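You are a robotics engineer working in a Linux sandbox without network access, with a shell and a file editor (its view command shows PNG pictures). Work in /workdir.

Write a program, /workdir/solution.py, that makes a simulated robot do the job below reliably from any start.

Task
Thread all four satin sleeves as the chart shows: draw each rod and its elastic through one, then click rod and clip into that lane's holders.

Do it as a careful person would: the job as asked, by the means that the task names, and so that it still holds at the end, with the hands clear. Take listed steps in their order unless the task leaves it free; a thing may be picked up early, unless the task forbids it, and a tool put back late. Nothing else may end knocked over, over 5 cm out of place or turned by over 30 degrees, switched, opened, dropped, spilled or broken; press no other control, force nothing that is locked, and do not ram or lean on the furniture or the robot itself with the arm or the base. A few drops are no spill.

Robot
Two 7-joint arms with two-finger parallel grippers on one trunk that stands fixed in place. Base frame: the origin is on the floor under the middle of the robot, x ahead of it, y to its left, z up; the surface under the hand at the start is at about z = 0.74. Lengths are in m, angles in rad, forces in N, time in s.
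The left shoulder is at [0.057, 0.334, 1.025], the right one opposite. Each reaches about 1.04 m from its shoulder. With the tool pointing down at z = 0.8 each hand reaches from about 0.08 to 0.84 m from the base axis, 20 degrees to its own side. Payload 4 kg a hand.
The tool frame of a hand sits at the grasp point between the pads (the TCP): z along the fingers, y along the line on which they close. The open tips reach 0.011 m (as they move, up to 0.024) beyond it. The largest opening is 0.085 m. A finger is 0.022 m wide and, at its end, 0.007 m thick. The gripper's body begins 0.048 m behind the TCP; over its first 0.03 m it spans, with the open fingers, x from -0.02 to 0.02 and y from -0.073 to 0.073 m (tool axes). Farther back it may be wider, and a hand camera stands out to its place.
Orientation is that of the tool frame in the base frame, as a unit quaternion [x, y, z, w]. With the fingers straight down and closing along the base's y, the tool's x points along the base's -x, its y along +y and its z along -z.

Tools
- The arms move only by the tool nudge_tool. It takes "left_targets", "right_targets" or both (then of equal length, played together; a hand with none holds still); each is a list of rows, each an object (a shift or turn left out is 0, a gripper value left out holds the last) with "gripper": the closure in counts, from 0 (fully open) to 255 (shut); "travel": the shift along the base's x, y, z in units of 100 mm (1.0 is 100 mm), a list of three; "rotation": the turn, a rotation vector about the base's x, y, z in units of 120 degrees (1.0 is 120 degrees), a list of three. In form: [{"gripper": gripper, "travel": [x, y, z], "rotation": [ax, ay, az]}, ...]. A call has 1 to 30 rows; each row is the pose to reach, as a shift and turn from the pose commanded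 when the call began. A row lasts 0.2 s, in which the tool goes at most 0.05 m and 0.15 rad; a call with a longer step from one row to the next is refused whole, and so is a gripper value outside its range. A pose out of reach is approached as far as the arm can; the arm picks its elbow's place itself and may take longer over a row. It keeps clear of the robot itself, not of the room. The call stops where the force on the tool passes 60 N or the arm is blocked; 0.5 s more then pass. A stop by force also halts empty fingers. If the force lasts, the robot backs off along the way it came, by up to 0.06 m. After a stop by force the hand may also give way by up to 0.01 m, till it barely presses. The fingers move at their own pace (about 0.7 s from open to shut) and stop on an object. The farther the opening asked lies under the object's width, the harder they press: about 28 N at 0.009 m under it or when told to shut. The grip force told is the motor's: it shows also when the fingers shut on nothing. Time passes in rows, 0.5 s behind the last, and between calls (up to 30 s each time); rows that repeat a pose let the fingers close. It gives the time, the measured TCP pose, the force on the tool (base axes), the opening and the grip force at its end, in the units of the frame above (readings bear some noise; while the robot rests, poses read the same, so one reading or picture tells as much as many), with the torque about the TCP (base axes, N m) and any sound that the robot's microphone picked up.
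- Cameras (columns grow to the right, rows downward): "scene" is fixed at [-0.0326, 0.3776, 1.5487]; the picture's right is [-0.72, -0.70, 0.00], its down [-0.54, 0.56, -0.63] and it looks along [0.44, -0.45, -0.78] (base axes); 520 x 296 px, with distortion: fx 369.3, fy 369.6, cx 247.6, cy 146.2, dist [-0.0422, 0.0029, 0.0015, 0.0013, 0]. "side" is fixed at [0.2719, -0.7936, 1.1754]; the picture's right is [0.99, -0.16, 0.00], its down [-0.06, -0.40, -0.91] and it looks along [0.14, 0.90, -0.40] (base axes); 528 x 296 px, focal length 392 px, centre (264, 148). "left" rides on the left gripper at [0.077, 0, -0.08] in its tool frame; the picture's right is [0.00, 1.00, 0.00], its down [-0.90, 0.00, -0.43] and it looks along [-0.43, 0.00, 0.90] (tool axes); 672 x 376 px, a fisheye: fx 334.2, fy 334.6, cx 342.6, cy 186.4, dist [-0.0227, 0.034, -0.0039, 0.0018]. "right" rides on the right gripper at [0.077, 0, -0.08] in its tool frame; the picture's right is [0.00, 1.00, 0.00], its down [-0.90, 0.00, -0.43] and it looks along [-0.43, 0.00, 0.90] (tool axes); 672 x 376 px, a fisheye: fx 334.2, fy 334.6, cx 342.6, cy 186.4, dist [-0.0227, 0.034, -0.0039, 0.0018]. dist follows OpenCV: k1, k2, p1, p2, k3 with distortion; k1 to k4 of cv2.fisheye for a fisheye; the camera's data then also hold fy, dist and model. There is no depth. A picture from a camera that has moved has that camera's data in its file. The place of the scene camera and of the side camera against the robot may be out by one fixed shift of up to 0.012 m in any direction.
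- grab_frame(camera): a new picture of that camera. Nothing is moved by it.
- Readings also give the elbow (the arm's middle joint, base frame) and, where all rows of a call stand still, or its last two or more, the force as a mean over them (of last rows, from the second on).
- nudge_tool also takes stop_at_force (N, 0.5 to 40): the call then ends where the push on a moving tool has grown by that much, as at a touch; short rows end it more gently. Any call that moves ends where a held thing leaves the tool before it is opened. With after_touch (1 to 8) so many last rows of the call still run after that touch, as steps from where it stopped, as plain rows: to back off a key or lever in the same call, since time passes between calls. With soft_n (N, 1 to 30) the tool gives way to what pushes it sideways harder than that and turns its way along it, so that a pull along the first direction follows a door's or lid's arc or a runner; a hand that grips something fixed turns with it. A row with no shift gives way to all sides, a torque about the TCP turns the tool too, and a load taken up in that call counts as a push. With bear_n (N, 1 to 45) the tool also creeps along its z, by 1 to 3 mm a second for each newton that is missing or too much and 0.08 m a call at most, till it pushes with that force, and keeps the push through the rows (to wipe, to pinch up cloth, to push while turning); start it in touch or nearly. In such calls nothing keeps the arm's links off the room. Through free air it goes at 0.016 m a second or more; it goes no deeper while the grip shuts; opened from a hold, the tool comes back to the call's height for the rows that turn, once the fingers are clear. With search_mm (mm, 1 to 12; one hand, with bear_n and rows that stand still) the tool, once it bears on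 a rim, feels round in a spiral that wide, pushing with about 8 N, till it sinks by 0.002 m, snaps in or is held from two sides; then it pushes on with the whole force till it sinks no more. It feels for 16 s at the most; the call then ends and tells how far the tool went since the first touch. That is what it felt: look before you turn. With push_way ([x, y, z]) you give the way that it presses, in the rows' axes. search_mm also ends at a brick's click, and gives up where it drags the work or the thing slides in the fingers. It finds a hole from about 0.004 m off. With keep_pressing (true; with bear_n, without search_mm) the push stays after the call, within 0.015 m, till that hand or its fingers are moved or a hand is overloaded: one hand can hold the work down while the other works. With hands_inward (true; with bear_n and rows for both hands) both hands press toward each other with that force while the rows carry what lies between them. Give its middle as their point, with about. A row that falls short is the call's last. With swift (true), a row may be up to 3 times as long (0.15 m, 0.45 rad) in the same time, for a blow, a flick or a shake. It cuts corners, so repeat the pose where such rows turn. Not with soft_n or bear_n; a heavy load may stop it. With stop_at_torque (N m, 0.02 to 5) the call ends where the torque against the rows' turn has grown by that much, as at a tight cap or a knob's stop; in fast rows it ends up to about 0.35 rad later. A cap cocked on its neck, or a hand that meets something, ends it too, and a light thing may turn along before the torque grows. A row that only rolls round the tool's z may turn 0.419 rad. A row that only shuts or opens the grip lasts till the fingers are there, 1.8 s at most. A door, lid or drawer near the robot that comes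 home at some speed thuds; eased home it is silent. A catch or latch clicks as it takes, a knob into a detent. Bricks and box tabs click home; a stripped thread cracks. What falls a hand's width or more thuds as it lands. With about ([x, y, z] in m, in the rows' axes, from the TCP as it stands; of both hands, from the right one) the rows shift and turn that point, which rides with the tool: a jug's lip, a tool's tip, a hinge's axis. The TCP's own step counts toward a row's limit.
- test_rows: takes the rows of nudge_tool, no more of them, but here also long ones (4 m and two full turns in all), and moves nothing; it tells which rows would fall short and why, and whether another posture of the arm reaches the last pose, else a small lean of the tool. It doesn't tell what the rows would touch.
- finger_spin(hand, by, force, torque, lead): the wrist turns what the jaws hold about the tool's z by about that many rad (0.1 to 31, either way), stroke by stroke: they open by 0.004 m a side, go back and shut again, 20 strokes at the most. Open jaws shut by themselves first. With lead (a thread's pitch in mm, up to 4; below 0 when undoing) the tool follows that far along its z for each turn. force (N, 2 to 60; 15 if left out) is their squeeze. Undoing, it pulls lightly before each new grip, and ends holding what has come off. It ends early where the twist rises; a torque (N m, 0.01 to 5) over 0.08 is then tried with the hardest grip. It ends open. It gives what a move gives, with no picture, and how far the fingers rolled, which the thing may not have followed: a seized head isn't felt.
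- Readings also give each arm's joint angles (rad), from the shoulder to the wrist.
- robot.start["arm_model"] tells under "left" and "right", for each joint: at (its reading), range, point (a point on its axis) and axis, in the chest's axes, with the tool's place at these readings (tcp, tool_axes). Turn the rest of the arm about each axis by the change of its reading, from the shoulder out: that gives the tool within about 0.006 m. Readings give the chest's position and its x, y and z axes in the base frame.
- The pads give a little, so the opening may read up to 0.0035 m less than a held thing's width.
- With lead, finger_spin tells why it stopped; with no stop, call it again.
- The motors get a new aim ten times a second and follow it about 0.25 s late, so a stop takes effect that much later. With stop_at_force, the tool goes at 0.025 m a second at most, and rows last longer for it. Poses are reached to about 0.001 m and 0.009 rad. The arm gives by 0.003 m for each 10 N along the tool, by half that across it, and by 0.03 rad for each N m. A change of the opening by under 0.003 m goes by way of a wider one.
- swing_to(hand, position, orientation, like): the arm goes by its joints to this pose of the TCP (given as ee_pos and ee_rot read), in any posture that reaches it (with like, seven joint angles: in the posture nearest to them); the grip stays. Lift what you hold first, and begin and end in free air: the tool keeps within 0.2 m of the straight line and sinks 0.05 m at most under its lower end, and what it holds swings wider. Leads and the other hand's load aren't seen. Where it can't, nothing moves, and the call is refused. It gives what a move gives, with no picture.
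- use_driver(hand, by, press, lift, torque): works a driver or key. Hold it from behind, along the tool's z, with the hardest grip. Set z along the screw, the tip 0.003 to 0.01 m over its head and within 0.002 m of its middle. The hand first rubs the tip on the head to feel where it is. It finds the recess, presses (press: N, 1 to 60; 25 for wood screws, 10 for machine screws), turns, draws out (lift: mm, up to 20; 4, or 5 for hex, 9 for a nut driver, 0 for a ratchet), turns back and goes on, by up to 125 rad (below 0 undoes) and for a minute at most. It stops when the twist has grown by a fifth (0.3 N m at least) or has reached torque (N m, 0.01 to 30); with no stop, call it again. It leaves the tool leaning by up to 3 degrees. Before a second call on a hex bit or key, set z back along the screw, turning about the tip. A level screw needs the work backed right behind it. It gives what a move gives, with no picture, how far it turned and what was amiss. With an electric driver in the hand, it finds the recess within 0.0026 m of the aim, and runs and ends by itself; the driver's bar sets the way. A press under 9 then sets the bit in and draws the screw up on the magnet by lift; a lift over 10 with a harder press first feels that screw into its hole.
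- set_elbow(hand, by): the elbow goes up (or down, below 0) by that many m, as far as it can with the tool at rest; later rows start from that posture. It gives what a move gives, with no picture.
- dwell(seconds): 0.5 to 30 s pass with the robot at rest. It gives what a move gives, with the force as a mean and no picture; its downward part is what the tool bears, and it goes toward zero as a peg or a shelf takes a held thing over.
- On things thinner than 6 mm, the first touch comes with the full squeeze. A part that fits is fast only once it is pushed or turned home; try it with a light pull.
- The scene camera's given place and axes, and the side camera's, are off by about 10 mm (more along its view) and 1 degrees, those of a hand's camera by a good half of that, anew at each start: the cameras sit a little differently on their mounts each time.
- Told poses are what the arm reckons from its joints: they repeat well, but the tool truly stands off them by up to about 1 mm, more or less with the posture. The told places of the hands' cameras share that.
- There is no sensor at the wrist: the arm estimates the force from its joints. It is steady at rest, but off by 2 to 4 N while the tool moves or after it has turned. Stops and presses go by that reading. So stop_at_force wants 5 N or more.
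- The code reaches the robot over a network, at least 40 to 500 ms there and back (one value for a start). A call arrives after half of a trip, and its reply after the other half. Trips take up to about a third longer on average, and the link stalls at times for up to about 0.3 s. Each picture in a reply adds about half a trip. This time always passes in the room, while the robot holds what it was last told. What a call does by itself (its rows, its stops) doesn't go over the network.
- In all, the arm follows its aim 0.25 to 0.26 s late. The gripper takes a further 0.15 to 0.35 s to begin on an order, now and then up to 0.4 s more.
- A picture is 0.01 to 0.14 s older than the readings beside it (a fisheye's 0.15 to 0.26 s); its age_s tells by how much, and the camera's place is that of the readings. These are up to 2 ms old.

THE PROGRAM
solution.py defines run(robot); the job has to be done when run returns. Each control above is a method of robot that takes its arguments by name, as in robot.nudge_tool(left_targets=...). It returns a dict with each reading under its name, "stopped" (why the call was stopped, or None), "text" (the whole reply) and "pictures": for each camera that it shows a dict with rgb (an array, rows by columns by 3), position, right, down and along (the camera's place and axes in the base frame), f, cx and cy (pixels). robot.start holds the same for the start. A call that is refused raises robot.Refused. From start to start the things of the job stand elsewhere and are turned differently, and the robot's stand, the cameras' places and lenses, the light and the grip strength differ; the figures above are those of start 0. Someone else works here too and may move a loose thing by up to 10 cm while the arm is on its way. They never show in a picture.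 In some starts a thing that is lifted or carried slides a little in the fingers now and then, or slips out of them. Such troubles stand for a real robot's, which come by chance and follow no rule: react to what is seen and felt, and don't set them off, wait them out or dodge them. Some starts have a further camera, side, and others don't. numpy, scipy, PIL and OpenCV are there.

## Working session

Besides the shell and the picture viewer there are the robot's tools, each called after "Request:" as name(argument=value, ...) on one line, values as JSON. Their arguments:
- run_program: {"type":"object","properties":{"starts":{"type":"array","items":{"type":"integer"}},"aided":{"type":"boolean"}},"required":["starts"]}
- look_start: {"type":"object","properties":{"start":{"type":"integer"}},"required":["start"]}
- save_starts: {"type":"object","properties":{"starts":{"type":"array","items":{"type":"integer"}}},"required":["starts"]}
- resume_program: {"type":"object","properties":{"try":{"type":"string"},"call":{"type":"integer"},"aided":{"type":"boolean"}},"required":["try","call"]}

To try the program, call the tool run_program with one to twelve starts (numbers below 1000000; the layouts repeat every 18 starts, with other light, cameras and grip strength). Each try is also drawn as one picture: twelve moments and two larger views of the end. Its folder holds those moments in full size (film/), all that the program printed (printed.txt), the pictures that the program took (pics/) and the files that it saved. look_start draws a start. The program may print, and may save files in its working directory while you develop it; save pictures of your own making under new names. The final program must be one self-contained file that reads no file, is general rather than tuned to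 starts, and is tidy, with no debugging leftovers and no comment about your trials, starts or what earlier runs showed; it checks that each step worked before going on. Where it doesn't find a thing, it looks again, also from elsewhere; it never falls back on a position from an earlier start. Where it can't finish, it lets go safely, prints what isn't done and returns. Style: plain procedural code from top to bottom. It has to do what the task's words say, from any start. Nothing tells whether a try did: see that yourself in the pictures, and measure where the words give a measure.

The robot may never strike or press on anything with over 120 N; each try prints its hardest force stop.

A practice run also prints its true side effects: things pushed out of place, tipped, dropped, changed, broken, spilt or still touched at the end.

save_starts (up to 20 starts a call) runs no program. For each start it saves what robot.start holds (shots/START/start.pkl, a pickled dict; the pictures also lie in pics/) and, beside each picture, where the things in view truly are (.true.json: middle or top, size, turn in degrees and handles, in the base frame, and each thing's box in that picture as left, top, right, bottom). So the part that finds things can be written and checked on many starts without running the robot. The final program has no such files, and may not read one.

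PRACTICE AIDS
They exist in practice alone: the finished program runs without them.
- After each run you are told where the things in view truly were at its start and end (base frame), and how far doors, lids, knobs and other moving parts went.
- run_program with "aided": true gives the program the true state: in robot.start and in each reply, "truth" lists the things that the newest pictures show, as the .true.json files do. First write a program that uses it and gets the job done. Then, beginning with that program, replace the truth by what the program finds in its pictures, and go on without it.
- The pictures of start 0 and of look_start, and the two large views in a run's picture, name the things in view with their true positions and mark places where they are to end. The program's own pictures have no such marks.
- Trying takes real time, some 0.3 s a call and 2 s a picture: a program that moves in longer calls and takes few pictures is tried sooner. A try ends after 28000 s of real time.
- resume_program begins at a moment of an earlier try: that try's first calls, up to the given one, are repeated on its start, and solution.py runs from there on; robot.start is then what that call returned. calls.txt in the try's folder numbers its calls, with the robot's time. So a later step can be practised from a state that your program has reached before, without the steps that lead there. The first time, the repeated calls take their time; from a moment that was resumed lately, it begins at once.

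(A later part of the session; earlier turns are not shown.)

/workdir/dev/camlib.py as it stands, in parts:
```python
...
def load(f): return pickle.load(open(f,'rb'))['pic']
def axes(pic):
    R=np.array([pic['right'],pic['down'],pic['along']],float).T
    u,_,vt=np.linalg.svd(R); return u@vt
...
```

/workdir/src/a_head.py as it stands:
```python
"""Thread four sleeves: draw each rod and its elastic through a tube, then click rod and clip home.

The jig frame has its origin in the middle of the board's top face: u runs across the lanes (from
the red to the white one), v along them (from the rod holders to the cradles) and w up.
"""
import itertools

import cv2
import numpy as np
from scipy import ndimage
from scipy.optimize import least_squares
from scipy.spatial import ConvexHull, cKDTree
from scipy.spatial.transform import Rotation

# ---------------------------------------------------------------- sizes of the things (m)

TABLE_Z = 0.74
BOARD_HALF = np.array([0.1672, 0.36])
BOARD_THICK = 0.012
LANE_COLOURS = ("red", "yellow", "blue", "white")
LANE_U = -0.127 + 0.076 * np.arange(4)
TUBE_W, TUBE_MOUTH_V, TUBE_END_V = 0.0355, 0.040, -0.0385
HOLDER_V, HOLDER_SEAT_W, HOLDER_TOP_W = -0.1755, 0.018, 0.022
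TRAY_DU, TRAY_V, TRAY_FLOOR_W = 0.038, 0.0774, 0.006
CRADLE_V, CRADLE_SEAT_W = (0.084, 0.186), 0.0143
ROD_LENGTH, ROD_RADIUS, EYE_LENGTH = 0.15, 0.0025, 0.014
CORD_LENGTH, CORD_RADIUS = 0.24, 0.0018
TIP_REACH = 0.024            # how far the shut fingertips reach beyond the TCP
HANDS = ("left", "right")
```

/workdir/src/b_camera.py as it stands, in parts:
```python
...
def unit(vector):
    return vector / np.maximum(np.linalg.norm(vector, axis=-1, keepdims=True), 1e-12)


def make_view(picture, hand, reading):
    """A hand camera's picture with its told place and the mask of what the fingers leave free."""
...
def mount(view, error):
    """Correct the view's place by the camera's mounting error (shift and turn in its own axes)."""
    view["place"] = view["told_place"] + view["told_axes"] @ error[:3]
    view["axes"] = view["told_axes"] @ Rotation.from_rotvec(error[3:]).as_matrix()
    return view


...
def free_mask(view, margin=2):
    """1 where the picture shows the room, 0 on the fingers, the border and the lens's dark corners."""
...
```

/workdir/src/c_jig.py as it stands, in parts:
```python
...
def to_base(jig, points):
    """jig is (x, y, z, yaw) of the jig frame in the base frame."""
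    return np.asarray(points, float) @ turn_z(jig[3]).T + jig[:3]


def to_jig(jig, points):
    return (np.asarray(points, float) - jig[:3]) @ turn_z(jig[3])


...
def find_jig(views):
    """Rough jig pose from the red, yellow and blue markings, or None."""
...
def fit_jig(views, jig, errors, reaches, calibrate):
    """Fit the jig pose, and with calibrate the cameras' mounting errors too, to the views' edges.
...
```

View /workdir/v/a.png

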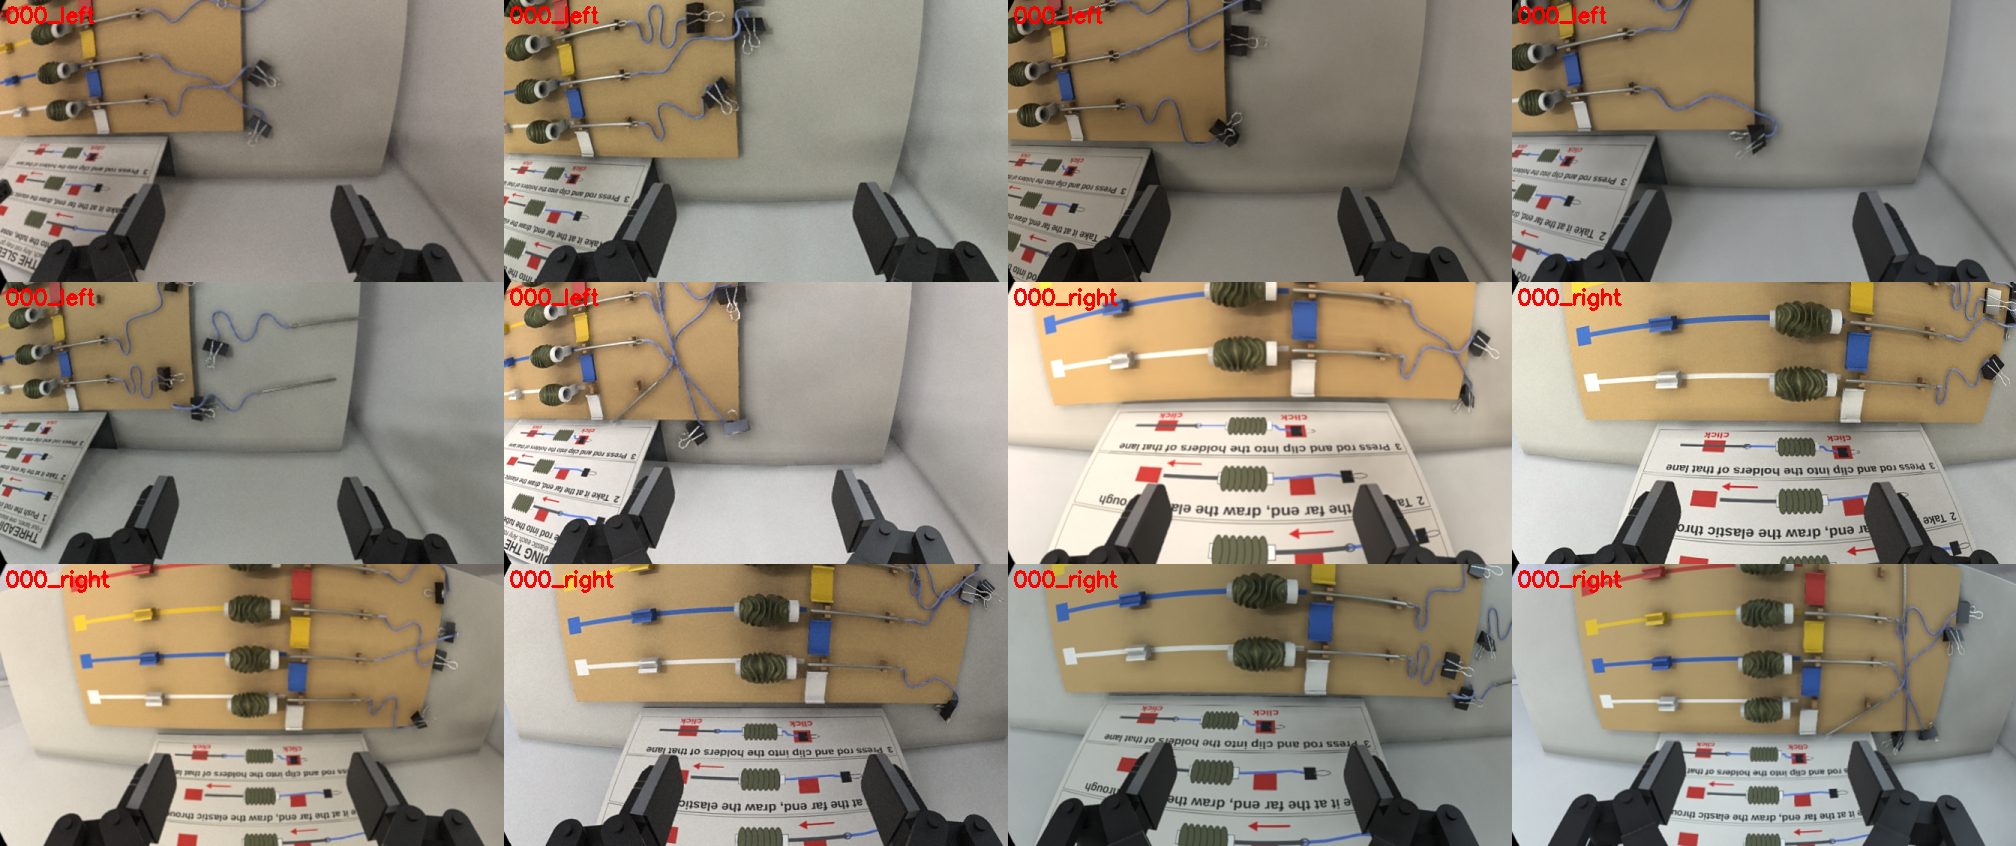

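View /workdir/v/b.png

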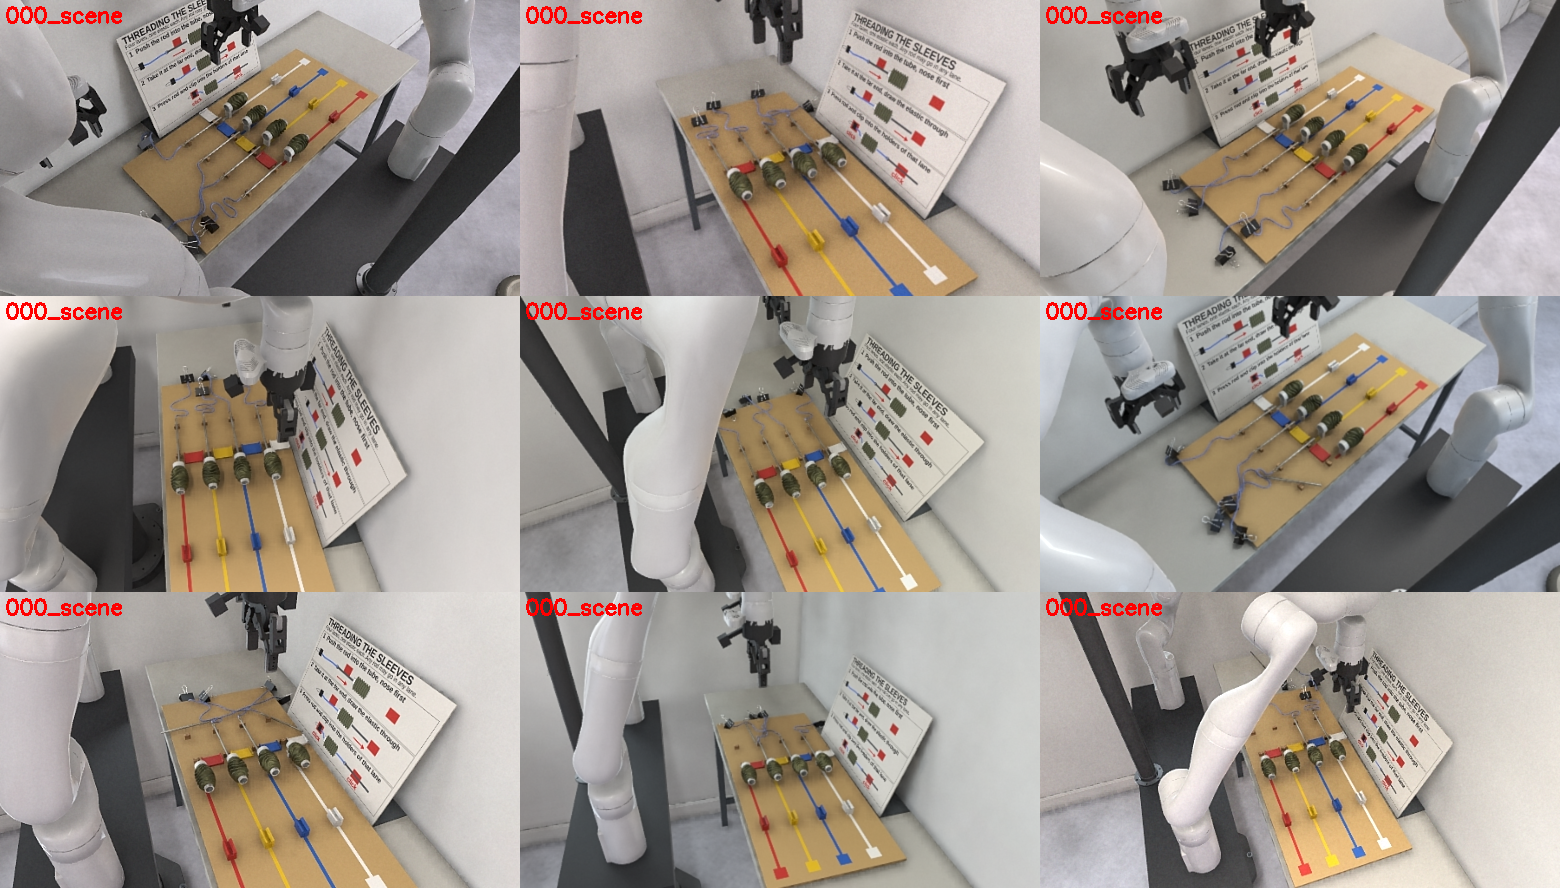

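```bash
cd /workdir; cat > /tmp/t2.py <<'E'
import pickle,json,numpy as np
d=pickle.load(open('shots/0/start.pkl','rb'))
print(d.keys())
for j in d['arm_model']['left']['joints'] if 'joints' in d['arm_model']['left'] else d['arm_model']['left'].items(): print(j)
print({k:v for k,v in d['arm_model']['left'].items() if k!='joints'})
for s in range(18):
    d=pickle.load(open(f'shots/{s}/start.pkl','rb'))
    T=[t for t in json.load(open(f'shots/{s}/pics/000_scene.true.json'))['things'] if t['name']=='threading jig'][0]
    c=np.array(T['centre'][:2]); 
    print(s,T['centre'],np.hypot(*(c+[0.101,0.054]-[0.057,0.334])).round(3),np.hypot(*(c+[0.139,0.098]-[0.057,0.334])).round(3),np.hypot(*(c+[0.101,-0.053]-[0.057,-0.334])).round(3),d['left_ee_pos'],d['right_ee_pos'],d['chest position'],d['left_joint angles'][6],d['right_joint angles'][6])
print(json.load(open('shots/0/pics/000_scene.true.json'))['things'][:4])
E
python /tmp/t2.py
```

```text
dict_keys(['stopped', 'text', 'time_s', 'left_ee_pos', 'left_ee_rot', 'left_ft_force', 'left_ft_torque', 'left_width', 'left_grasp_force', 'left_joint angles', 'left_elbow', 'right_ee_pos', 'right_ee_rot', 'right_ft_force', 'right_ft_torque', 'right_width', 'right_grasp_force', 'right_joint angles', 'right_elbow', 'chest position', 'chest axes', 'pictures', 'arm_model'])
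('at', [-0.67684, 0.28798, -0.92869, 1.58493, 0.23562, 1.38474, 2.86496])
('range', [[-3.05433, 3.05433], [-2.19911, 2.19911], [-3.05433, 3.05433], [0.03491, 2.53073], [-3.05433, 3.05433], [-2.04204, 2.04204], [-3.05433, 3.05433]])
('point', [[0.06, 0.33, -0.1284], [0.0566, 0.3342, 0.0], [0.0992, 0.3766, 0.2017], [0.1444, 0.408, 0.4049], [0.3401, 0.3462, 0.368], [0.4403, 0.3177, 0.3486], [0.4406, 0.3178, 0.1811]])
('axis', [[0.0, 0.0, -1.0], [-0.6263, 0.7796, 0.0], [0.2215, 0.1779, 0.9588], [0.2236, 0.9478, -0.2275], [0.9459, -0.2673, -0.1837], [0.2723, 0.9622, 0.002], [0.0018, 0.0016, -1.0]])
('slides', [False, False, False, False, False, False, False])
('tcp', [0.4408, 0.3181, 0.0391])
('tool_axes', [[-1.0, -0.0009, -0.0018], [-0.0009, 1.0, 0.0016], [0.0018, 0.0016, -1.0]])
{'at': [-0.67684, 0.28798, -0.92869, 1.58493, 0.23562, 1.38474, 2.86496], 'range': [[-3.05433, 3.05433], [-2.19911, 2.19911], [-3.05433, 3.05433], [0.03491, 2.53073], [-3.05433, 3.05433], [-2.04204, 2.04204], [-3.05433, 3.05433]], 'point': [[0.06, 0.33, -0.1284], [0.0566, 0.3342, 0.0], [0.0992, 0.3766, 0.2017], [0.1444, 0.408, 0.4049], [0.3401, 0.3462, 0.368], [0.4403, 0.3177, 0.3486], [0.4406, 0.3178, 0.1811]], 'axis': [[0.0, 0.0, -1.0], [-0.6263, 0.7796, 0.0], [0.2215, 0.1779, 0.9588], [0.2236, 0.9478, -0.2275], [0.9459, -0.2673, -0.1837], [0.2723, 0.9622, 0.002], [0.0018, 0.0016, -1.0]], 'slides': [False, False, False, False, False, False, False], 'tcp': [0.4408, 0.3181, 0.0391], 'tool_axes': [[-1.0, -0.0009, -0.0018], [-0.0009, 1.0, 0.0016], [0.0018, 0.0016, -1.0]]}
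0 [0.419, -0.146, 0.773] 0.629 0.63 0.482 [0.4407, 0.3179, 1.064] [0.4549, -0.0688, 1.0443] [-0.0, 0.0, 1.0248] 2.866 2.456
1 [0.518, -0.073, 0.773] 0.664 0.675 0.599 [0.5088, 0.3955, 1.0504] [0.4487, -0.102, 1.0882] [-0.0, 0.0001, 1.0249] -2.806 2.471
2 [0.374, -0.238, 0.773] 0.666 0.658 0.42 [0.4373, 0.1404, 1.0762] [0.5008, -0.211, 1.0076] [0.0001, 0.0001, 1.0249] 2.484 2.464
3 [0.43, -0.13, 0.773] 0.627 0.629 0.497 [0.474, 0.2662, 1.0171] [0.5174, -0.1644, 1.0047] [-0.0001, -0.0001, 1.0247] 2.173 2.485
4 [0.419, -0.192, 0.773] 0.661 0.659 0.471 [0.4994, 0.215, 1.0082] [0.4217, -0.1823, 1.0755] [-0.0001, -0.0001, 1.025] 2.606 2.534
5 [0.419, -0.226, 0.773] 0.686 0.682 0.466 [0.523, 0.1502, 0.993] [0.4953, -0.225, 1.0321] [0.0001, -0.0, 1.0248] 2.531 2.428
6 [0.474, -0.136, 0.773] 0.664 0.669 0.538 [0.4773, 0.2598, 1.0844] [0.521, -0.1548, 1.0243] [-0.0, 0.0, 1.0251] 2.264 2.517
7 [0.373, -0.161, 0.773] 0.607 0.604 0.434 [0.5005, 0.2117, 0.9843] [0.5126, -0.1795, 1.029] [0.0001, -0.0002, 1.0248] 2.599 2.501
8 [0.53, -0.18, 0.773] 0.736 0.74 0.583 [0.4897, 0.2359, 1.0219] [0.5175, -0.1645, 1.018] [-0.0, -0.0001, 1.0248] 2.676 2.506
9 [0.379, -0.13, 0.773] 0.589 0.589 0.449 [0.4025, 0.2209, 1.0913] [0.5377, -0.0812, 1.0183] [-0.0002, 0.0, 1.0249] 2.777 2.496
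10 [0.429, -0.18, 0.773] 0.66 0.659 0.484 [0.5003, 0.2122, 1.0466] [0.4254, -0.1742, 1.0591] [-0.0001, 0.0001, 1.0248] 2.705 2.524
11 [0.479, -0.13, 0.773] 0.665 0.67 0.544 [0.5017, 0.3764, 1.0321] [0.4422, -0.1258, 1.0385] [0.0001, -0.0001, 1.0248] -2.581 2.45
12 [0.525, -0.177, 0.773] 0.73 0.734 0.578 [0.5019, 0.2087, 1.0496] [0.4347, -0.1483, 1.0727] [0.0001, 0.0001, 1.0249] 2.604 2.471
13 [0.378, -0.089, 0.773] 0.561 0.563 0.464 [0.4623, 0.4231, 1.0733] [0.5364, -0.0856, 1.0157] [0.0001, -0.0001, 1.025] -2.662 2.471
14 [0.43, -0.13, 0.773] 0.627 0.629 0.497 [0.5064, 0.3419, 1.0818] [0.5279, -0.1266, 0.9986] [-0.0, 0.0002, 1.0247] -2.71 2.475
15 [0.426, -0.163, 0.773] 0.646 0.646 0.485 [0.4166, 0.1935, 1.0767] [0.4345, -0.1494, 1.0896] [0.0, -0.0001, 1.0249] 2.695 2.496
16 [0.421, -0.17, 0.773] 0.647 0.646 0.478 [0.5063, 0.1986, 1.0146] [0.5148, -0.1734, 1.0132] [-0.0, -0.0, 1.0249] 2.571 2.51
17 [0.374, -0.059, 0.773] 0.538 0.543 0.473 [0.5022, 0.5152, 1.005] [0.456, -0.0589, 0.9989] [-0.0001, 0.0001, 1.0248] -2.484 2.4
[{'name': 'elastic cord', 'centre': [0.305, 0.106, 0.755], 'corners': [[0.272, 0.104, 0.754], [0.292, 0.065, 0.766], [0.336, 0.121, 0.754], [0.298, 0.15, 0.755]], 'top_z': 0.767, 'box': [210, 198, 242, 221]}, {'name': 'stop clip', 'centre': [0.298, 0.175, 0.771], 'size': [0.049, 0.041, 0.039], 'yaw': -90.0, 'tilt': 0, 'foot_top_z': [0.752, 0.791], 'box': [196, 216, 220, 237]}, {'name': 'jig rod', 'centre': [0.292, -0.011, 0.766], 'size': [0.15, 0.006, 0.005], 'yaw': -90.0, 'tilt': 0, 'foot_top_z': [0.764, 0.769], 'box': [241, 162, 282, 198]}, {'name': 'elastic cord', 'centre': [0.361, 0.16, 0.753], 'corners': [[0.368, 0.065, 0.766], [0.368, 0.065, 0.766], [0.388, 0.253, 0.743], [0.374, 0.249, 0.742]], 'top_z': 0.767, 'box': [167, 179, 220, 230]}]
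```

```bash
cd /workdir; cat > src/g_motion.py <<'E'


# ---------------------------------------------------------------- moving the hands
# A pose is (x, y, z, yaw, lean_x, lean_y): the tool points down, is turned by yaw about the
# vertical and is then leant by a level rotation vector. Yaw is kept unwrapped, like the wrist joint.

DOWN = Rotation.from_quat([0, 1, 0, 0])
SHOULDER = {"left": np.array([0.057, 0.334, 1.025]), "right": np.array([0.057, -0.334, 1.025])}
WRIST_BEHIND_TCP, WRIST_REACH = 0.3095, 0.705


def orientation(pose):
    return Rotation.from_rotvec([pose[4], pose[5], 0]) * Rotation.from_rotvec([0, 0, pose[3]]) * DOWN


def bearing(hand, place):
    """The direction from the hand's shoulder to a place."""
    return np.arctan2(place[1] - SHOULDER[hand][1], place[0] - SHOULDER[hand][0])


def near_angle(angle, reference):
    return angle + 2 * np.pi * np.round((reference - angle) / (2 * np.pi))


def middle_yaw(hand, place):
    """The yaw at which the wrist joint is in the middle of its range."""
    return bearing(hand, place) + (np.pi if hand == "left" else -np.pi)


def pose_of(place, axes, yaw_near):
    """The pose of a tool with these axes (as columns), with its yaw unwrapped near yaw_near."""
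    swing = np.cross([0, 0, -1], axes[:, 2])
    lean = unit(swing) * np.arctan2(np.linalg.norm(swing), -axes[2, 2])
    upright = Rotation.from_rotvec(-lean).apply(axes[:, 1])
    return np.array([*place, near_angle(np.arctan2(-upright[0], upright[1]), yaw_near), lean[0], lean[1]])


def measured_pose(reading, hand):
    place = np.array(reading[hand + "_ee_pos"], float)
    wrist_joint = reading[hand + "_joint angles"][6]
    yaw_near = middle_yaw(hand, place) + (-wrist_joint if hand == "left" else wrist_joint)
    return pose_of(place, Rotation.from_quat(reading[hand + "_ee_rot"]).as_matrix(), yaw_near)


def overreach(hand, pose):
    """How far the wrist would lie beyond the arm's easy reach."""
    wrist = pose[:3] - WRIST_BEHIND_TCP * orientation(pose).apply([0, 0, 1])
    return np.linalg.norm(wrist - SHOULDER[hand]) - WRIST_REACH


def upright(hand, place, yaw):
    """A pose with the tool pointing down, leant toward the shoulder only as far as the reach needs."""
    pose = np.array([*place, yaw, 0.0, 0.0])
    angle = bearing(hand, place)
    while overreach(hand, pose) > 0 and np.hypot(*pose[4:]) < 0.6:
        pose[4:] += 0.02 * np.array([np.sin(angle), -np.cos(angle)])
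    return pose


def shifted(pose, shift):
    return np.concatenate([pose[:3] + shift, pose[3:]])


def closure(opening):
    return int(np.clip(round(255 * (1 - opening / 0.085)), 0, 255))


def play(cell, paths, openings=None, **options):
    """Play lists of poses of equal length, one for each moving hand. Returns why it stopped, or None."""
    count = len(next(iter(paths.values())))
    cell.sounds = ""
    for first in range(0, count, 20):
        arguments = {}
        for hand, path in paths.items():
            origin = cell.pose[hand]
            rows = [{"travel": ((pose - origin)[:3] * 10).tolist(),
                     "rotation": ((orientation(pose) * orientation(origin).inv()).as_rotvec() / np.radians(120)).tolist()}
                    for pose in path[first:first + 20]]
            if openings and hand in openings:
                rows[0]["gripper"] = closure(openings[hand])
            arguments[hand + "_targets"] = rows
        cell.reading = reply = cell.robot.nudge_tool(**arguments, **options)
        cell.sounds += " ".join(line for line in reply["text"].splitlines() if line.startswith("heard"))
        for hand, path in paths.items():
            cell.pose[hand] = path[first:first + 20][-1].copy()
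        fell_short = "out of reach" in reply["text"]
        if reply["stopped"] or fell_short:
            for hand in paths:
                cell.pose[hand] = measured_pose(reply, hand)
            return reply["stopped"] or "out of reach"
    return None


def move(cell, goals, openings=None, step=0.04, hold=0, **options):
    """Move hands along straight lines to their goal poses, then hold for some rows."""
    changes = {hand: goal - cell.pose[hand] for hand, goal in goals.items()}
    count = max(max(1, int(np.ceil(np.linalg.norm(change[:3]) / step)), int(np.ceil(np.linalg.norm(change[3:]) / 0.14)))
                for change in changes.values())
    shares = np.minimum(np.arange(1, count + hold + 1) / count, 1)
    return play(cell, {hand: [cell.pose[hand] + share * change for share in shares] for hand, change in changes.items()},
                openings, **options)


def set_fingers(cell, hand, opening):
    """Open or shut the fingers where the hand stands, and return the opening that they reach."""
    move(cell, {hand: cell.pose[hand]}, {hand: opening}, hold=2)
    return cell.reading[hand + "_width"]


def look(cell, hand):
    """A view from the hand, which has to be at rest."""
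    reply = cell.robot.grab_frame(camera=hand)
    view = mount(make_view(reply["pictures"][hand], hand, cell.reading), cell.errors[hand])
    view["free"] = free_mask(view)
    return view


def look_from(cell, hand, pose, opening=None):
    move(cell, {hand: pose}, None if opening is None else {hand: opening}, hold=2)
    return look(cell, hand)
E
sed -i 's/^import itertools$/import itertools\nfrom types import SimpleNamespace/' src/a_head.py
cat > dev/trace.py <<'E'


# ---- development tracing (not part of the final program)
import pickle, time
_play, _look = play, look
TRACE = {'n': 0, 'truth': None, 'verbose': True}
def play(cell, paths, openings=None, **options):
    out = _play(cell, paths, openings, **options)
    o = cell.reading
    if TRACE['verbose'] or out:
        extra = [l for l in o['text'].split('\n') if not l.startswith(('left_', 'right_', 'chest', 'time_s')) and 'allow a turn' not in l]
        for h in paths:
            p = np.array(o[h + '_ee_pos'])
            q = to_jig(cell.jig, p) if cell.jig is not None else p
            print('   .', o['time_s'], h[0], q.round(4).tolist(), np.degrees(cell.pose[h][3:]).round(0).tolist(), 'F', o[h + '_ft_force'], 'w', o[h + '_width'], 'q7', o[h + '_joint angles'][6], out or '', extra or '')
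    return out
def look(cell, hand):
    reply = cell.robot.grab_frame(camera=hand)
    view = mount(make_view(reply["pictures"][hand], hand, cell.reading), cell.errors[hand])
    view["free"] = free_mask(view)
    t = reply.get('truth'); t = t['things'] if isinstance(t, dict) else t
    view['truth'] = t; view['id'] = TRACE['n']
    d = {k: v for k, v in view.items() if k not in ('log', 'free')}; d['jig'] = cell.jig; d['errors'] = cell.errors; d['time'] = cell.reading['time_s']
    pickle.dump(d, open('v%03d.pkl' % TRACE['n'], 'wb'))
    if TRACE['verbose']: print('   . view', TRACE['n'], hand)
    TRACE['n'] += 1
    return view
E
cat > dev/survey.py <<'E'

def run(robot):
    cell = SimpleNamespace(robot=robot, reading=robot.start, jig=None, sounds="",
                           pose={hand: measured_pose(robot.start, hand) for hand in HANDS},
                           errors={hand: np.zeros(6) for hand in HANDS})
    goals = {}
    for hand, y in (("left", 0.22), ("right", -0.2)):
        goals[hand] = np.array([0.33, y, 1.08, near_angle(0, cell.pose[hand][3]), 0, 0])
    move(cell, goals, hold=2)
    views = [look(cell, h) for h in HANDS]
    jig = find_jig(views); print('coarse', jig)
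    jig, cell.errors, share = fit_jig(views, jig, cell.errors, (12, 6, 3), True); cell.jig = jig
    print('first', jig, share)
    L = lambda u, v, w, yaw: upright("left", to_base(jig, [u, v, w]), jig[3] + np.radians(yaw))
    R = lambda u, v, w, yaw: upright("right", to_base(jig, [u, v, w]), jig[3] + np.radians(yaw))
    for l, r in (((0, 0.40, 0.27, 270), (-0.03, -0.2, 0.2, -45)), ((-0.05, 0.3, 0.22, 180), (0, -0.2, 0.15, -90)), ((0, 0.30, 0.22, 90), (0, -0.2, 0.15, -180))):
        if cell.pose['left'][3] < 1 and l[3] == 270: l = (-0.03, 0.3, 0.22, 30)
        move(cell, {"left": L(*l), "right": R(*r)}, hold=2)
        views += [look(cell, h) for h in HANDS]
    move(cell, {"right": R(0, -0.3, 0.2, -90)})
    views.append(look_from(cell, "left", L(0, 0.12, 0.15, 90)))
    t0 = time.time()
    jig, cell.errors, share = fit_jig(views, jig, {hand: np.zeros(6) for hand in HANDS}, (6, 3, 2), True); cell.jig = jig
    print('second', jig, share, cell.errors, time.time() - t0)
    for v in (0.2, 0.3, 0.5):
        for u in (-0.09, 0.06) if v != 0.3 else (0.06, -0.09):
            view = look_from(cell, "left", L(u, v, 0.15, 90))
    seen = {}
    T = robot.start['truth']; T = T['things'] if isinstance(T, dict) else T
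    clips = [t for t in T if t['name'] == 'stop clip']
    for c in clips:
        p = to_jig(jig, c['centre']); p[0] = min(p[0], 0.14)
        for yaw, du, dv in ((90, 0, 0.02), (140, -0.02, 0.01)):
            look_from(cell, "left", L(p[0] + du, p[1] + dv, 0.11, yaw))
    move(cell, {"left": L(0, 0.3, 0.25, 90)})
E
cat > dev/build.sh <<'E'
#!/bin/bash
# build.sh main.py : development build with tracing
cd /workdir; cat src/[a-y]_*.py dev/trace.py "$@" > solution.py; python -c "import ast;ast.parse(open('/workdir/solution.py').read())"
E
chmod +x dev/build.sh; dev/build.sh dev/survey.py
```

```text
(no output)
```

Request:
run_program(starts=[2,14,8], aided=true)

```text
start 2: the program ran to its end; ended at 54 s after 45 calls; force stops 0; side effects: none; picture: runs/009_start2/film.png
truly, at the start (base frame, m): elastic cord middle [0.26, 0.028, 0.755]; stop clip middle [0.3, 0.092, 0.771], turned 179.0 degrees; jig rod middle [0.244, -0.104, 0.766], turned -89.0 degrees; elastic cord middle [0.321, 0.073, 0.753]; stop clip middle [0.268, 0.169, 0.759], turned 4.0 degrees; jig rod middle [0.32, -0.103, 0.766], turned -89.0 degrees; elastic cord middle [0.453, 0.072, 0.753]; stop clip middle [0.541, 0.145, 0.759], turned 144.0 degrees; jig rod middle [0.396, -0.102, 0.766], turned -89.0 degrees; elastic cord middle [0.464, 0.049, 0.755]; stop clip middle [0.441, 0.164, 0.759], turned -119.0 degrees; jig rod middle [0.472, -0.101, 0.766], turned -89.0 degrees; threading chart middle [0.597, -0.23, 0.886], turned -90.0 degrees; threading jig middle [0.374, -0.238, 0.773], turned -89.0 degrees
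truly, at the end (base frame, m): elastic cord middle [0.26, 0.028, 0.755]; stop clip middle [0.3, 0.092, 0.771], turned 179.0 degrees; jig rod middle [0.244, -0.104, 0.766], turned -89.0 degrees; elastic cord middle [0.321, 0.073, 0.753]; stop clip middle [0.268, 0.169, 0.759], turned 4.0 degrees; jig rod middle [0.32, -0.103, 0.766], turned -89.0 degrees; elastic cord middle [0.453, 0.072, 0.753]; stop clip middle [0.541, 0.145, 0.759], turned 144.0 degrees; jig rod middle [0.396, -0.102, 0.766], turned -89.0 degrees; elastic cord middle [0.464, 0.049, 0.755]; stop clip middle [0.441, 0.164, 0.759], turned -119.0 degrees; jig rod middle [0.472, -0.101, 0.766], turned -89.0 degrees; threading jig middle [0.374, -0.238, 0.773], turned -89.0 degrees; threading chart middle [0.597, -0.23, 0.886], turned -90.0 degrees
-0.89  
   . 11.3 r [-0.0003, -0.2001, 0.15] [-89.0, 0.0, 0.0] F [0.6, 1.1, -0.1] w 0.0852 q7 1.688  
   . view 4 left
   . view 5 right
   . 14.8 l [0.0004, 0.3, 0.2193] [91.0, 0.0, 0.0] F [6.8, -2.6, 1.7] w 0.0852 q7 0.649  
   . 14.8 r [0.0002, -0.2001, 0.1503] [-179.0, 0.0, 0.0] F [0.6, 0.8, 1.1] w 0.0852 q7 0.288  
   . view 6 left
   . view 7 right
   . 18.0 r [-0.0001, -0.2998, 0.2] [-89.0, 0.0, 0.0] F [1.3, -1.5, -0.1] w 0.0852 q7 2.011  
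   . 19.9 l [-0.0001, 0.12, 0.1494] [91.0, 0.0, 0.0] F [7.5, -2.6, 1.4] w 0.0852 q7 0.36  
   . view 8 left
second [ 0.37233896 -0.23716766  0.7520111   0.01466883] 0.914843287995269 {'left': array([ 0.00476654, -0.00065195, -0.00222539, -0.00239302,  0.00696563,
       -0.0016331 ]), 'right': array([ 0.00152536, -0.00394142,  0.00996078,  0.00208933,  0.00148142,
        0.00066528])} 1.5871992111206055
   . 23.3 l [-0.09, 0.2001, 0.1496] [91.0, 0.0, 0.0] F [5.8, -1.0, -0.5] w 0.0852 q7 0.276  
   . view 9 left
   . 25.1 l [0.06, 0.2002, 0.1496] [91.0, 0.0, 0.0] F [6.5, -2.1, 1.8] w 0.0852 q7 0.55  
   . view 10 left
   . 26.8 l [0.06, 0.3001, 0.1498] [91.0, 0.0, 0.0] F [7.4, -2.4, 0.3] w 0.0852 q7 0.691  
   . view 11 left
   . 28.6 l [-0.0899, 0.3002, 0.1497] [91.0, 0.0, 0.0] F [6.6, -2.8, 1.0] w 0.0852 q7 0.442  
   . view 12 left
   . 30.6 l [-0.0903, 0.4999, 0.15] [91.0, 0.0, 0.0] F [4.7, -1.2, 0.0] w 0.0852 q7 1.218  
   . view 13 left
   . 32.5 l [0.0602, 0.5, 0.1495] [91.0, 0.0, 0.0] F [5.5, -2.5, 0.3] w 0.0852 q7 1.23  
   . view 14 left
   . 34.7 l [-0.0682, 0.3499, 0.1101] [91.0, 0.0, 0.0] F [4.0, -4.6, 1.0] w 0.0852 q7 0.602  
   . view 15 left
   . 37.2 l [-0.0869, 0.34, 0.11] [141.0, 0.0, 0.0] F [7.4, -1.7, 0.9] w 0.0852 q7 -0.194  
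   . view 16 left
   . 39.6 l [-0.0983, 0.4279, 0.1097] [91.0, 0.0, 0.0] F [6.0, -1.6, 0.1] w 0.0852 q7 0.801  
   . view 17 left
   . 42.1 l [-0.1178, 0.4173, 0.11] [141.0, 0.0, 0.0] F [7.6, -2.2, -0.3] w 0.0852 q7 -0.061  
   . view 18 left
   . 44.5 l [0.1399, 0.3997, 0.1097] [91.0, 0.0, 0.0] F [4.4, -2.9, 0.4] w 0.0852 q7 1.007  
   . view 19 left
   . 46.9 l [0.1199, 0.3897, 0.1102] [141.0, 0.0, 0.0] F [7.1, -1.9, 2.5] w 0.0852 q7 0.25  
   . view 20 left
   . 49.4 l [0.0746, 0.4199, 0.1099] [91.0, 0.0, 0.0] F [7.5, -2.4, 1.5] w 0.0852 q7 0.983  
   . view 21 left
   . 51.8 l [0.0542, 0.4097, 0.1099] [141.0, 0.0, 0.0] F [6.5, -4.4, 0.9] w 0.0852 q7 0.22  
   . view 22 left
   . 53.8 l [-0.0005, 0.2992, 0.2505] [91.0, 0.0, 0.0] F [6.3, -2.0, 0.7] w 0.0852 q7 0.721

start 14: the program ran to its end; ended at 62 s after 44 calls; force stops 0; side effects: none; picture: runs/009_start14/film.png
truly, at the start (base frame, m): elastic cord middle [0.449, 0.319, 0.742]; stop clip middle [0.499, 0.269, 0.759], turned 162.0 degrees; jig rod middle [0.435, 0.471, 0.742], turned 101.0 degrees; elastic cord middle [0.586, 0.257, 0.754]; stop clip middle [0.594, 0.252, 0.765], turned -92.0 degrees; jig rod middle [0.554, 0.413, 0.742], turned 101.0 degrees; elastic cord middle [0.43, 0.135, 0.755]; stop clip middle [0.368, 0.215, 0.771], turned -102.0 degrees; jig rod middle [0.454, 0.005, 0.766], turned -90.0 degrees; elastic cord middle [0.543, 0.122, 0.755]; stop clip middle [0.536, 0.191, 0.771], turned -90.0 degrees; jig rod middle [0.53, 0.005, 0.766], turned -90.0 degrees; threading chart middle [0.652, -0.181, 0.886], turned -90.0 degrees; threading jig middle [0.43, -0.13, 0.773], turned -90.0 degrees
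truly, at the end (base frame, m): elastic cord middle [0.449, 0.319, 0.742]; stop clip middle [0.499, 0.269, 0.759], turned 162.0 degrees; jig rod middle [0.435, 0.471, 0.742], turned 101.0 degrees; elastic cord middle [0.586, 0.257, 0.754]; stop clip middle [0.594, 0.252, 0.765], turned -92.0 degrees; jig rod middle [0.554, 0.413, 0.742], turned 101.0 degrees; elastic cord middle [0.43, 0.135, 0.755]; stop clip middle [0.368, 0.215, 0.771], turned -102.0 degrees; jig rod middle [0.454, 0.005, 0.766], turned -90.0 degrees; elastic cord middle [0.543, 0.122, 0.755]; stop clip middle [0.536, 0.191, 0.771], turned -90.0 degrees; jig rod middle [0.53, 0.005, 0.766], turned -90.0 degrees; threading jig middle [0.43, -0.13, 0.773], turned -90.0 degrees; threading chart middle [0.652, -0.181, 0.886], turned -90.0 degrees
1997, 0.1499] [-91.0, 0.0, 0.0] F [-1.5, 0.4, -0.9] w 0.0853 q7 1.436  
   . view 4 left
   . view 5 right
   . 16.5 l [0.0007, 0.2995, 0.22] [89.0, 0.0, 0.0] F [-2.1, -1.0, 4.3] w 0.0853 q7 1.311  
   . 16.5 r [-0.0002, -0.2001, 0.1502] [-181.0, 0.0, 0.0] F [-2.4, -0.3, -3.9] w 0.0853 q7 0.038  
   . view 6 left
   . view 7 right
   . 20.3 r [0.0002, -0.3001, 0.1997] [-91.0, 0.0, 0.0] F [-1.3, 0.0, -2.7] w 0.0853 q7 1.768  
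   . 22.4 l [0.0004, 0.1193, 0.1499] [89.0, 0.0, 0.0] F [-2.6, 0.3, 3.9] w 0.0853 q7 1.021  
   . view 8 left
second [ 0.42866539 -0.12903252  0.75172136 -0.00265641] 0.9116666666666666 {'left': array([ 0.00020407, -0.00541565, -0.00568003, -0.00531888,  0.00084073,
       -0.00630613]), 'right': array([ 0.00158489,  0.00168962, -0.00140742, -0.01374415,  0.00428232,
       -0.01006719])} 1.5394458770751953
   . 26.2 l [-0.0901, 0.1998, 0.1497] [90.0, 0.0, 0.0] F [-1.6, -0.5, 3.4] w 0.0853 q7 0.988  
   . view 9 left
   . 28.4 l [0.0604, 0.1997, 0.1499] [90.0, 0.0, 0.0] F [-4.2, 0.0, 3.1] w 0.0853 q7 1.215  
   . view 10 left
   . 30.5 l [0.0598, 0.2999, 0.1504] [90.0, 0.0, 0.0] F [-2.4, -1.8, 4.7] w 0.0853 q7 1.417  
   . view 11 left
   . 32.7 l [-0.0896, 0.3004, 0.1501] [90.0, 0.0, 0.0] F [-1.0, -2.3, 3.4] w 0.0853 q7 1.185  
   . view 12 left
   . 35.5 l [-0.0901, 0.5, 0.1503] [90.0, 0.0, 0.0] F [-2.6, -2.0, 5.1] w 0.0853 q7 1.874  
   . view 13 left
   . 37.7 l [0.0603, 0.5002, 0.15] [90.0, 0.0, 0.0] F [-3.5, -1.6, 2.7] w 0.0853 q7 1.934  
   . view 14 left
   . 39.7 l [0.0696, 0.4183, 0.1102] [90.0, 0.0, 0.0] F [-2.3, -0.3, 2.7] w 0.0853 q7 1.784  
   . view 15 left
   . 42.6 l [0.0491, 0.408, 0.1105] [140.0, 0.0, 0.0] F [-3.0, -0.8, 4.8] w 0.0853 q7 1.044  
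   . view 16 left
   . 45.5 l [0.1406, 0.4011, 0.1102] [90.0, 0.0, 0.0] F [-3.9, 0.1, 4.4] w 0.0853 q7 1.747  
   . view 17 left
   . 48.3 l [0.1196, 0.3911, 0.1099] [140.0, 0.0, 0.0] F [-3.1, -1.4, 4.0] w 0.0853 q7 0.995  
   . view 18 left
   . 51.1 l [-0.0617, 0.364, 0.1099] [90.0, 0.0, 0.0] F [-2.9, -1.4, 5.2] w 0.0853 q7 1.585  
   . view 19 left
   . 54.0 l [-0.0816, 0.3537, 0.1099] [140.0, 0.0, 0.0] F [-3.7, -1.7, 4.2] w 0.0853 q7 0.796  
   . view 20 left
   . 56.8 l [0.107, 0.3408, 0.1101] [90.0, 0.0, 0.0] F [-2.5, 0.1, 3.3] w 0.0853 q7 1.611  
   . view 21 left
   . 59.6 l [0.0869, 0.3302, 0.1102] [140.0, 0.0, 0.0] F [-3.4, -1.8, 3.4] w 0.0853 q7 0.866  
   . view 22 left
   . 62.1 l [-0.0001, 0.2994, 0.2506] [90.0, 0.0, 0.0] F [-0.4, -1.5, 3.4] w 0.0853 q7 1.337

start 8: the program ran to its end; ended at 69 s after 45 calls; force stops 0; side effects: none; picture: runs/009_start8/film.png
truly, at the start (base frame, m): elastic cord middle [0.415, 0.072, 0.755]; stop clip middle [0.408, 0.141, 0.771], turned -90.0 degrees; jig rod middle [0.402, -0.045, 0.766], turned -90.0 degrees; elastic cord middle [0.511, 0.118, 0.755]; stop clip middle [0.49, 0.161, 0.771], turned 36.0 degrees; jig rod middle [0.478, -0.045, 0.766], turned -90.0 degrees; elastic cord middle [0.543, 0.135, 0.753]; stop clip middle [0.567, 0.188, 0.77], turned 103.0 degrees; jig rod middle [0.554, -0.045, 0.766], turned -90.0 degrees; elastic cord middle [0.669, 0.108, 0.754]; stop clip middle [0.717, 0.16, 0.765], turned 89.0 degrees; jig rod middle [0.63, -0.045, 0.766], turned -90.0 degrees; threading jig middle [0.53, -0.18, 0.773], turned -90.0 degrees; threading chart middle [0.747, -0.18, 0.886], turned -90.0 degrees
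truly, at the end (base frame, m): elastic cord middle [0.415, 0.072, 0.755]; stop clip middle [0.408, 0.141, 0.771], turned -90.0 degrees; jig rod middle [0.402, -0.045, 0.766], turned -90.0 degrees; elastic cord middle [0.511, 0.118, 0.755]; stop clip middle [0.49, 0.161, 0.771], turned 36.0 degrees; jig rod middle [0.478, -0.045, 0.766], turned -90.0 degrees; elastic cord middle [0.543, 0.135, 0.753]; stop clip middle [0.567, 0.188, 0.77], turned 103.0 degrees; jig rod middle [0.554, -0.045, 0.766], turned -90.0 degrees; elastic cord middle [0.669, 0.108, 0.754]; stop clip middle [0.717, 0.16, 0.765], turned 89.0 degrees; jig rod middle [0.63, -0.045, 0.766], turned -90.0 degrees; threading jig middle [0.53, -0.18, 0.773], turned -90.0 degrees; threading chart middle [0.747, -0.18, 0.886], turned -90.0 degrees
.454  
   . 14.3 r [-0.0, -0.2005, 0.1502] [-90.0, 0.0, 0.0] F [-0.2, -0.3, 1.3] w 0.0851 q7 1.534  
   . view 4 left
   . view 5 right
   . 18.8 l [-0.0, 0.2996, 0.22] [90.0, 0.0, 0.0] F [1.7, 0.5, -0.7] w 0.0851 q7 0.995  
   . 18.8 r [-0.0, -0.2, 0.1503] [-180.0, 0.0, 0.0] F [0.5, -1.6, 3.3] w 0.0851 q7 0.18  
   . view 6 left
   . view 7 right
   . 22.9 r [0.0004, -0.3002, 0.2003] [-90.0, 0.0, 0.0] F [1.1, 0.7, 1.2] w 0.0851 q7 1.765  
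   . 25.1 l [-0.0007, 0.1196, 0.1497] [90.0, 0.0, 0.0] F [2.7, 0.9, -1.2] w 0.0851 q7 0.737  
   . view 8 left
second [ 0.52955946 -0.1788522   0.75182741 -0.00202083] 0.8951939779965258 {'left': array([ 0.00895578,  0.00312991,  0.00024091,  0.00476849,  0.00352582,
       -0.0126071 ]), 'right': array([ 0.00107369, -0.00661862, -0.00595554,  0.00316702, -0.00256869,
        0.00267531])} 1.2266411781311035
   . 28.9 l [-0.09, 0.2, 0.15] [90.0, 0.0, 0.0] F [1.5, 0.2, -0.2] w 0.0851 q7 0.691  
   . view 9 left
   . 31.4 l [0.0594, 0.1998, 0.1496] [90.0, 0.0, 0.0] F [1.5, 0.1, -1.1] w 0.0851 q7 0.894  
   . view 10 left
   . 33.6 l [0.0597, 0.2995, 0.1501] [90.0, 0.0, 0.0] F [0.7, -1.0, 0.6] w 0.0851 q7 1.021  
   . view 11 left
   . 36.1 l [-0.0908, 0.2996, 0.15] [90.0, 0.0, 0.0] F [1.8, 0.5, -0.7] w 0.0851 q7 0.862  
   . view 12 left
   . 38.8 l [-0.0905, 0.4997, 0.1496] [90.0, 0.0, 0.0] F [1.0, -0.8, -0.5] w 0.0851 q7 1.37  
   . view 13 left
   . 41.2 l [0.0597, 0.4995, 0.1494] [90.0, 0.0, 0.0] F [1.4, -0.8, 0.2] w 0.0851 q7 1.379  
   . view 14 left
   . 44.3 l [-0.1224, 0.3393, 0.1101] [90.0, 0.0, 0.0] F [3.5, 1.0, -0.2] w 0.0851 q7 0.89  
   . view 15 left
   . 47.5 l [-0.1422, 0.3291, 0.1098] [140.0, 0.0, 0.0] F [3.1, 0.7, -0.4] w 0.0851 q7 0.129  
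   . view 16 left
   . 50.6 l [-0.0404, 0.3594, 0.1099] [90.0, 0.0, 0.0] F [1.3, -0.4, -1.1] w 0.0851 q7 1.014  
   . view 17 left
   . 53.6 l [-0.0597, 0.3496, 0.1099] [140.0, 0.0, 0.0] F [1.8, 0.5, -1.7] w 0.0851 q7 0.271  
   . view 18 left
   . 56.7 l [0.0369, 0.3868, 0.11] [90.0, 0.0, 0.0] F [1.3, 1.1, -0.8] w 0.0851 q7 1.147  
   . view 19 left
   . 59.8 l [0.0164, 0.3765, 0.1104] [140.0, 0.0, 0.0] F [3.8, 0.8, -1.5] w 0.0851 q7 0.38  
   . view 20 left
   . 62.9 l [0.1397, 0.3593, 0.1093] [90.0, 0.0, 0.0] F [1.4, 0.2, -0.6] w 0.0851 q7 1.194  
   . view 21 left
   . 65.9 l [0.1201, 0.3492, 0.1103] [140.0, 0.0, 0.0] F [2.8, -0.2, -0.8] w 0.0851 q7 0.382  
   . view 22 left
   . 68.6 l [-0.0003, 0.3, 0.2498] [90.0, 0.0, 0.0] F [2.4, 0.1, -1.3] w 0.0851 q7 1.014
```

```bash
cd /workdir; python - <<'E'
s=open('dev/trace.py').read()
s=s.replace("_play, _look = play, look","""_play, _look = play, look
import builtins
_log = open('log.txt', 'w')
def say(*a):
    builtins.print(*a, file=_log, flush=True)
def print(*a):
    say('PRINT', *a); builtins.print(*a)""").replace("print('   .","say('   .")
open('dev/trace.py','w').write(s)
s=open('dev/survey.py').read().replace('print(','say(')
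open('dev/survey.py','w').write(s)
E
dev/build.sh dev/survey.py; du -sh runs/009*; df -h . | tail -1
```

```text
30M	runs/009_start14
30M	runs/009_start2
31M	runs/009_start8
/dev/vda        252G  1.7G   80G   3% /
```

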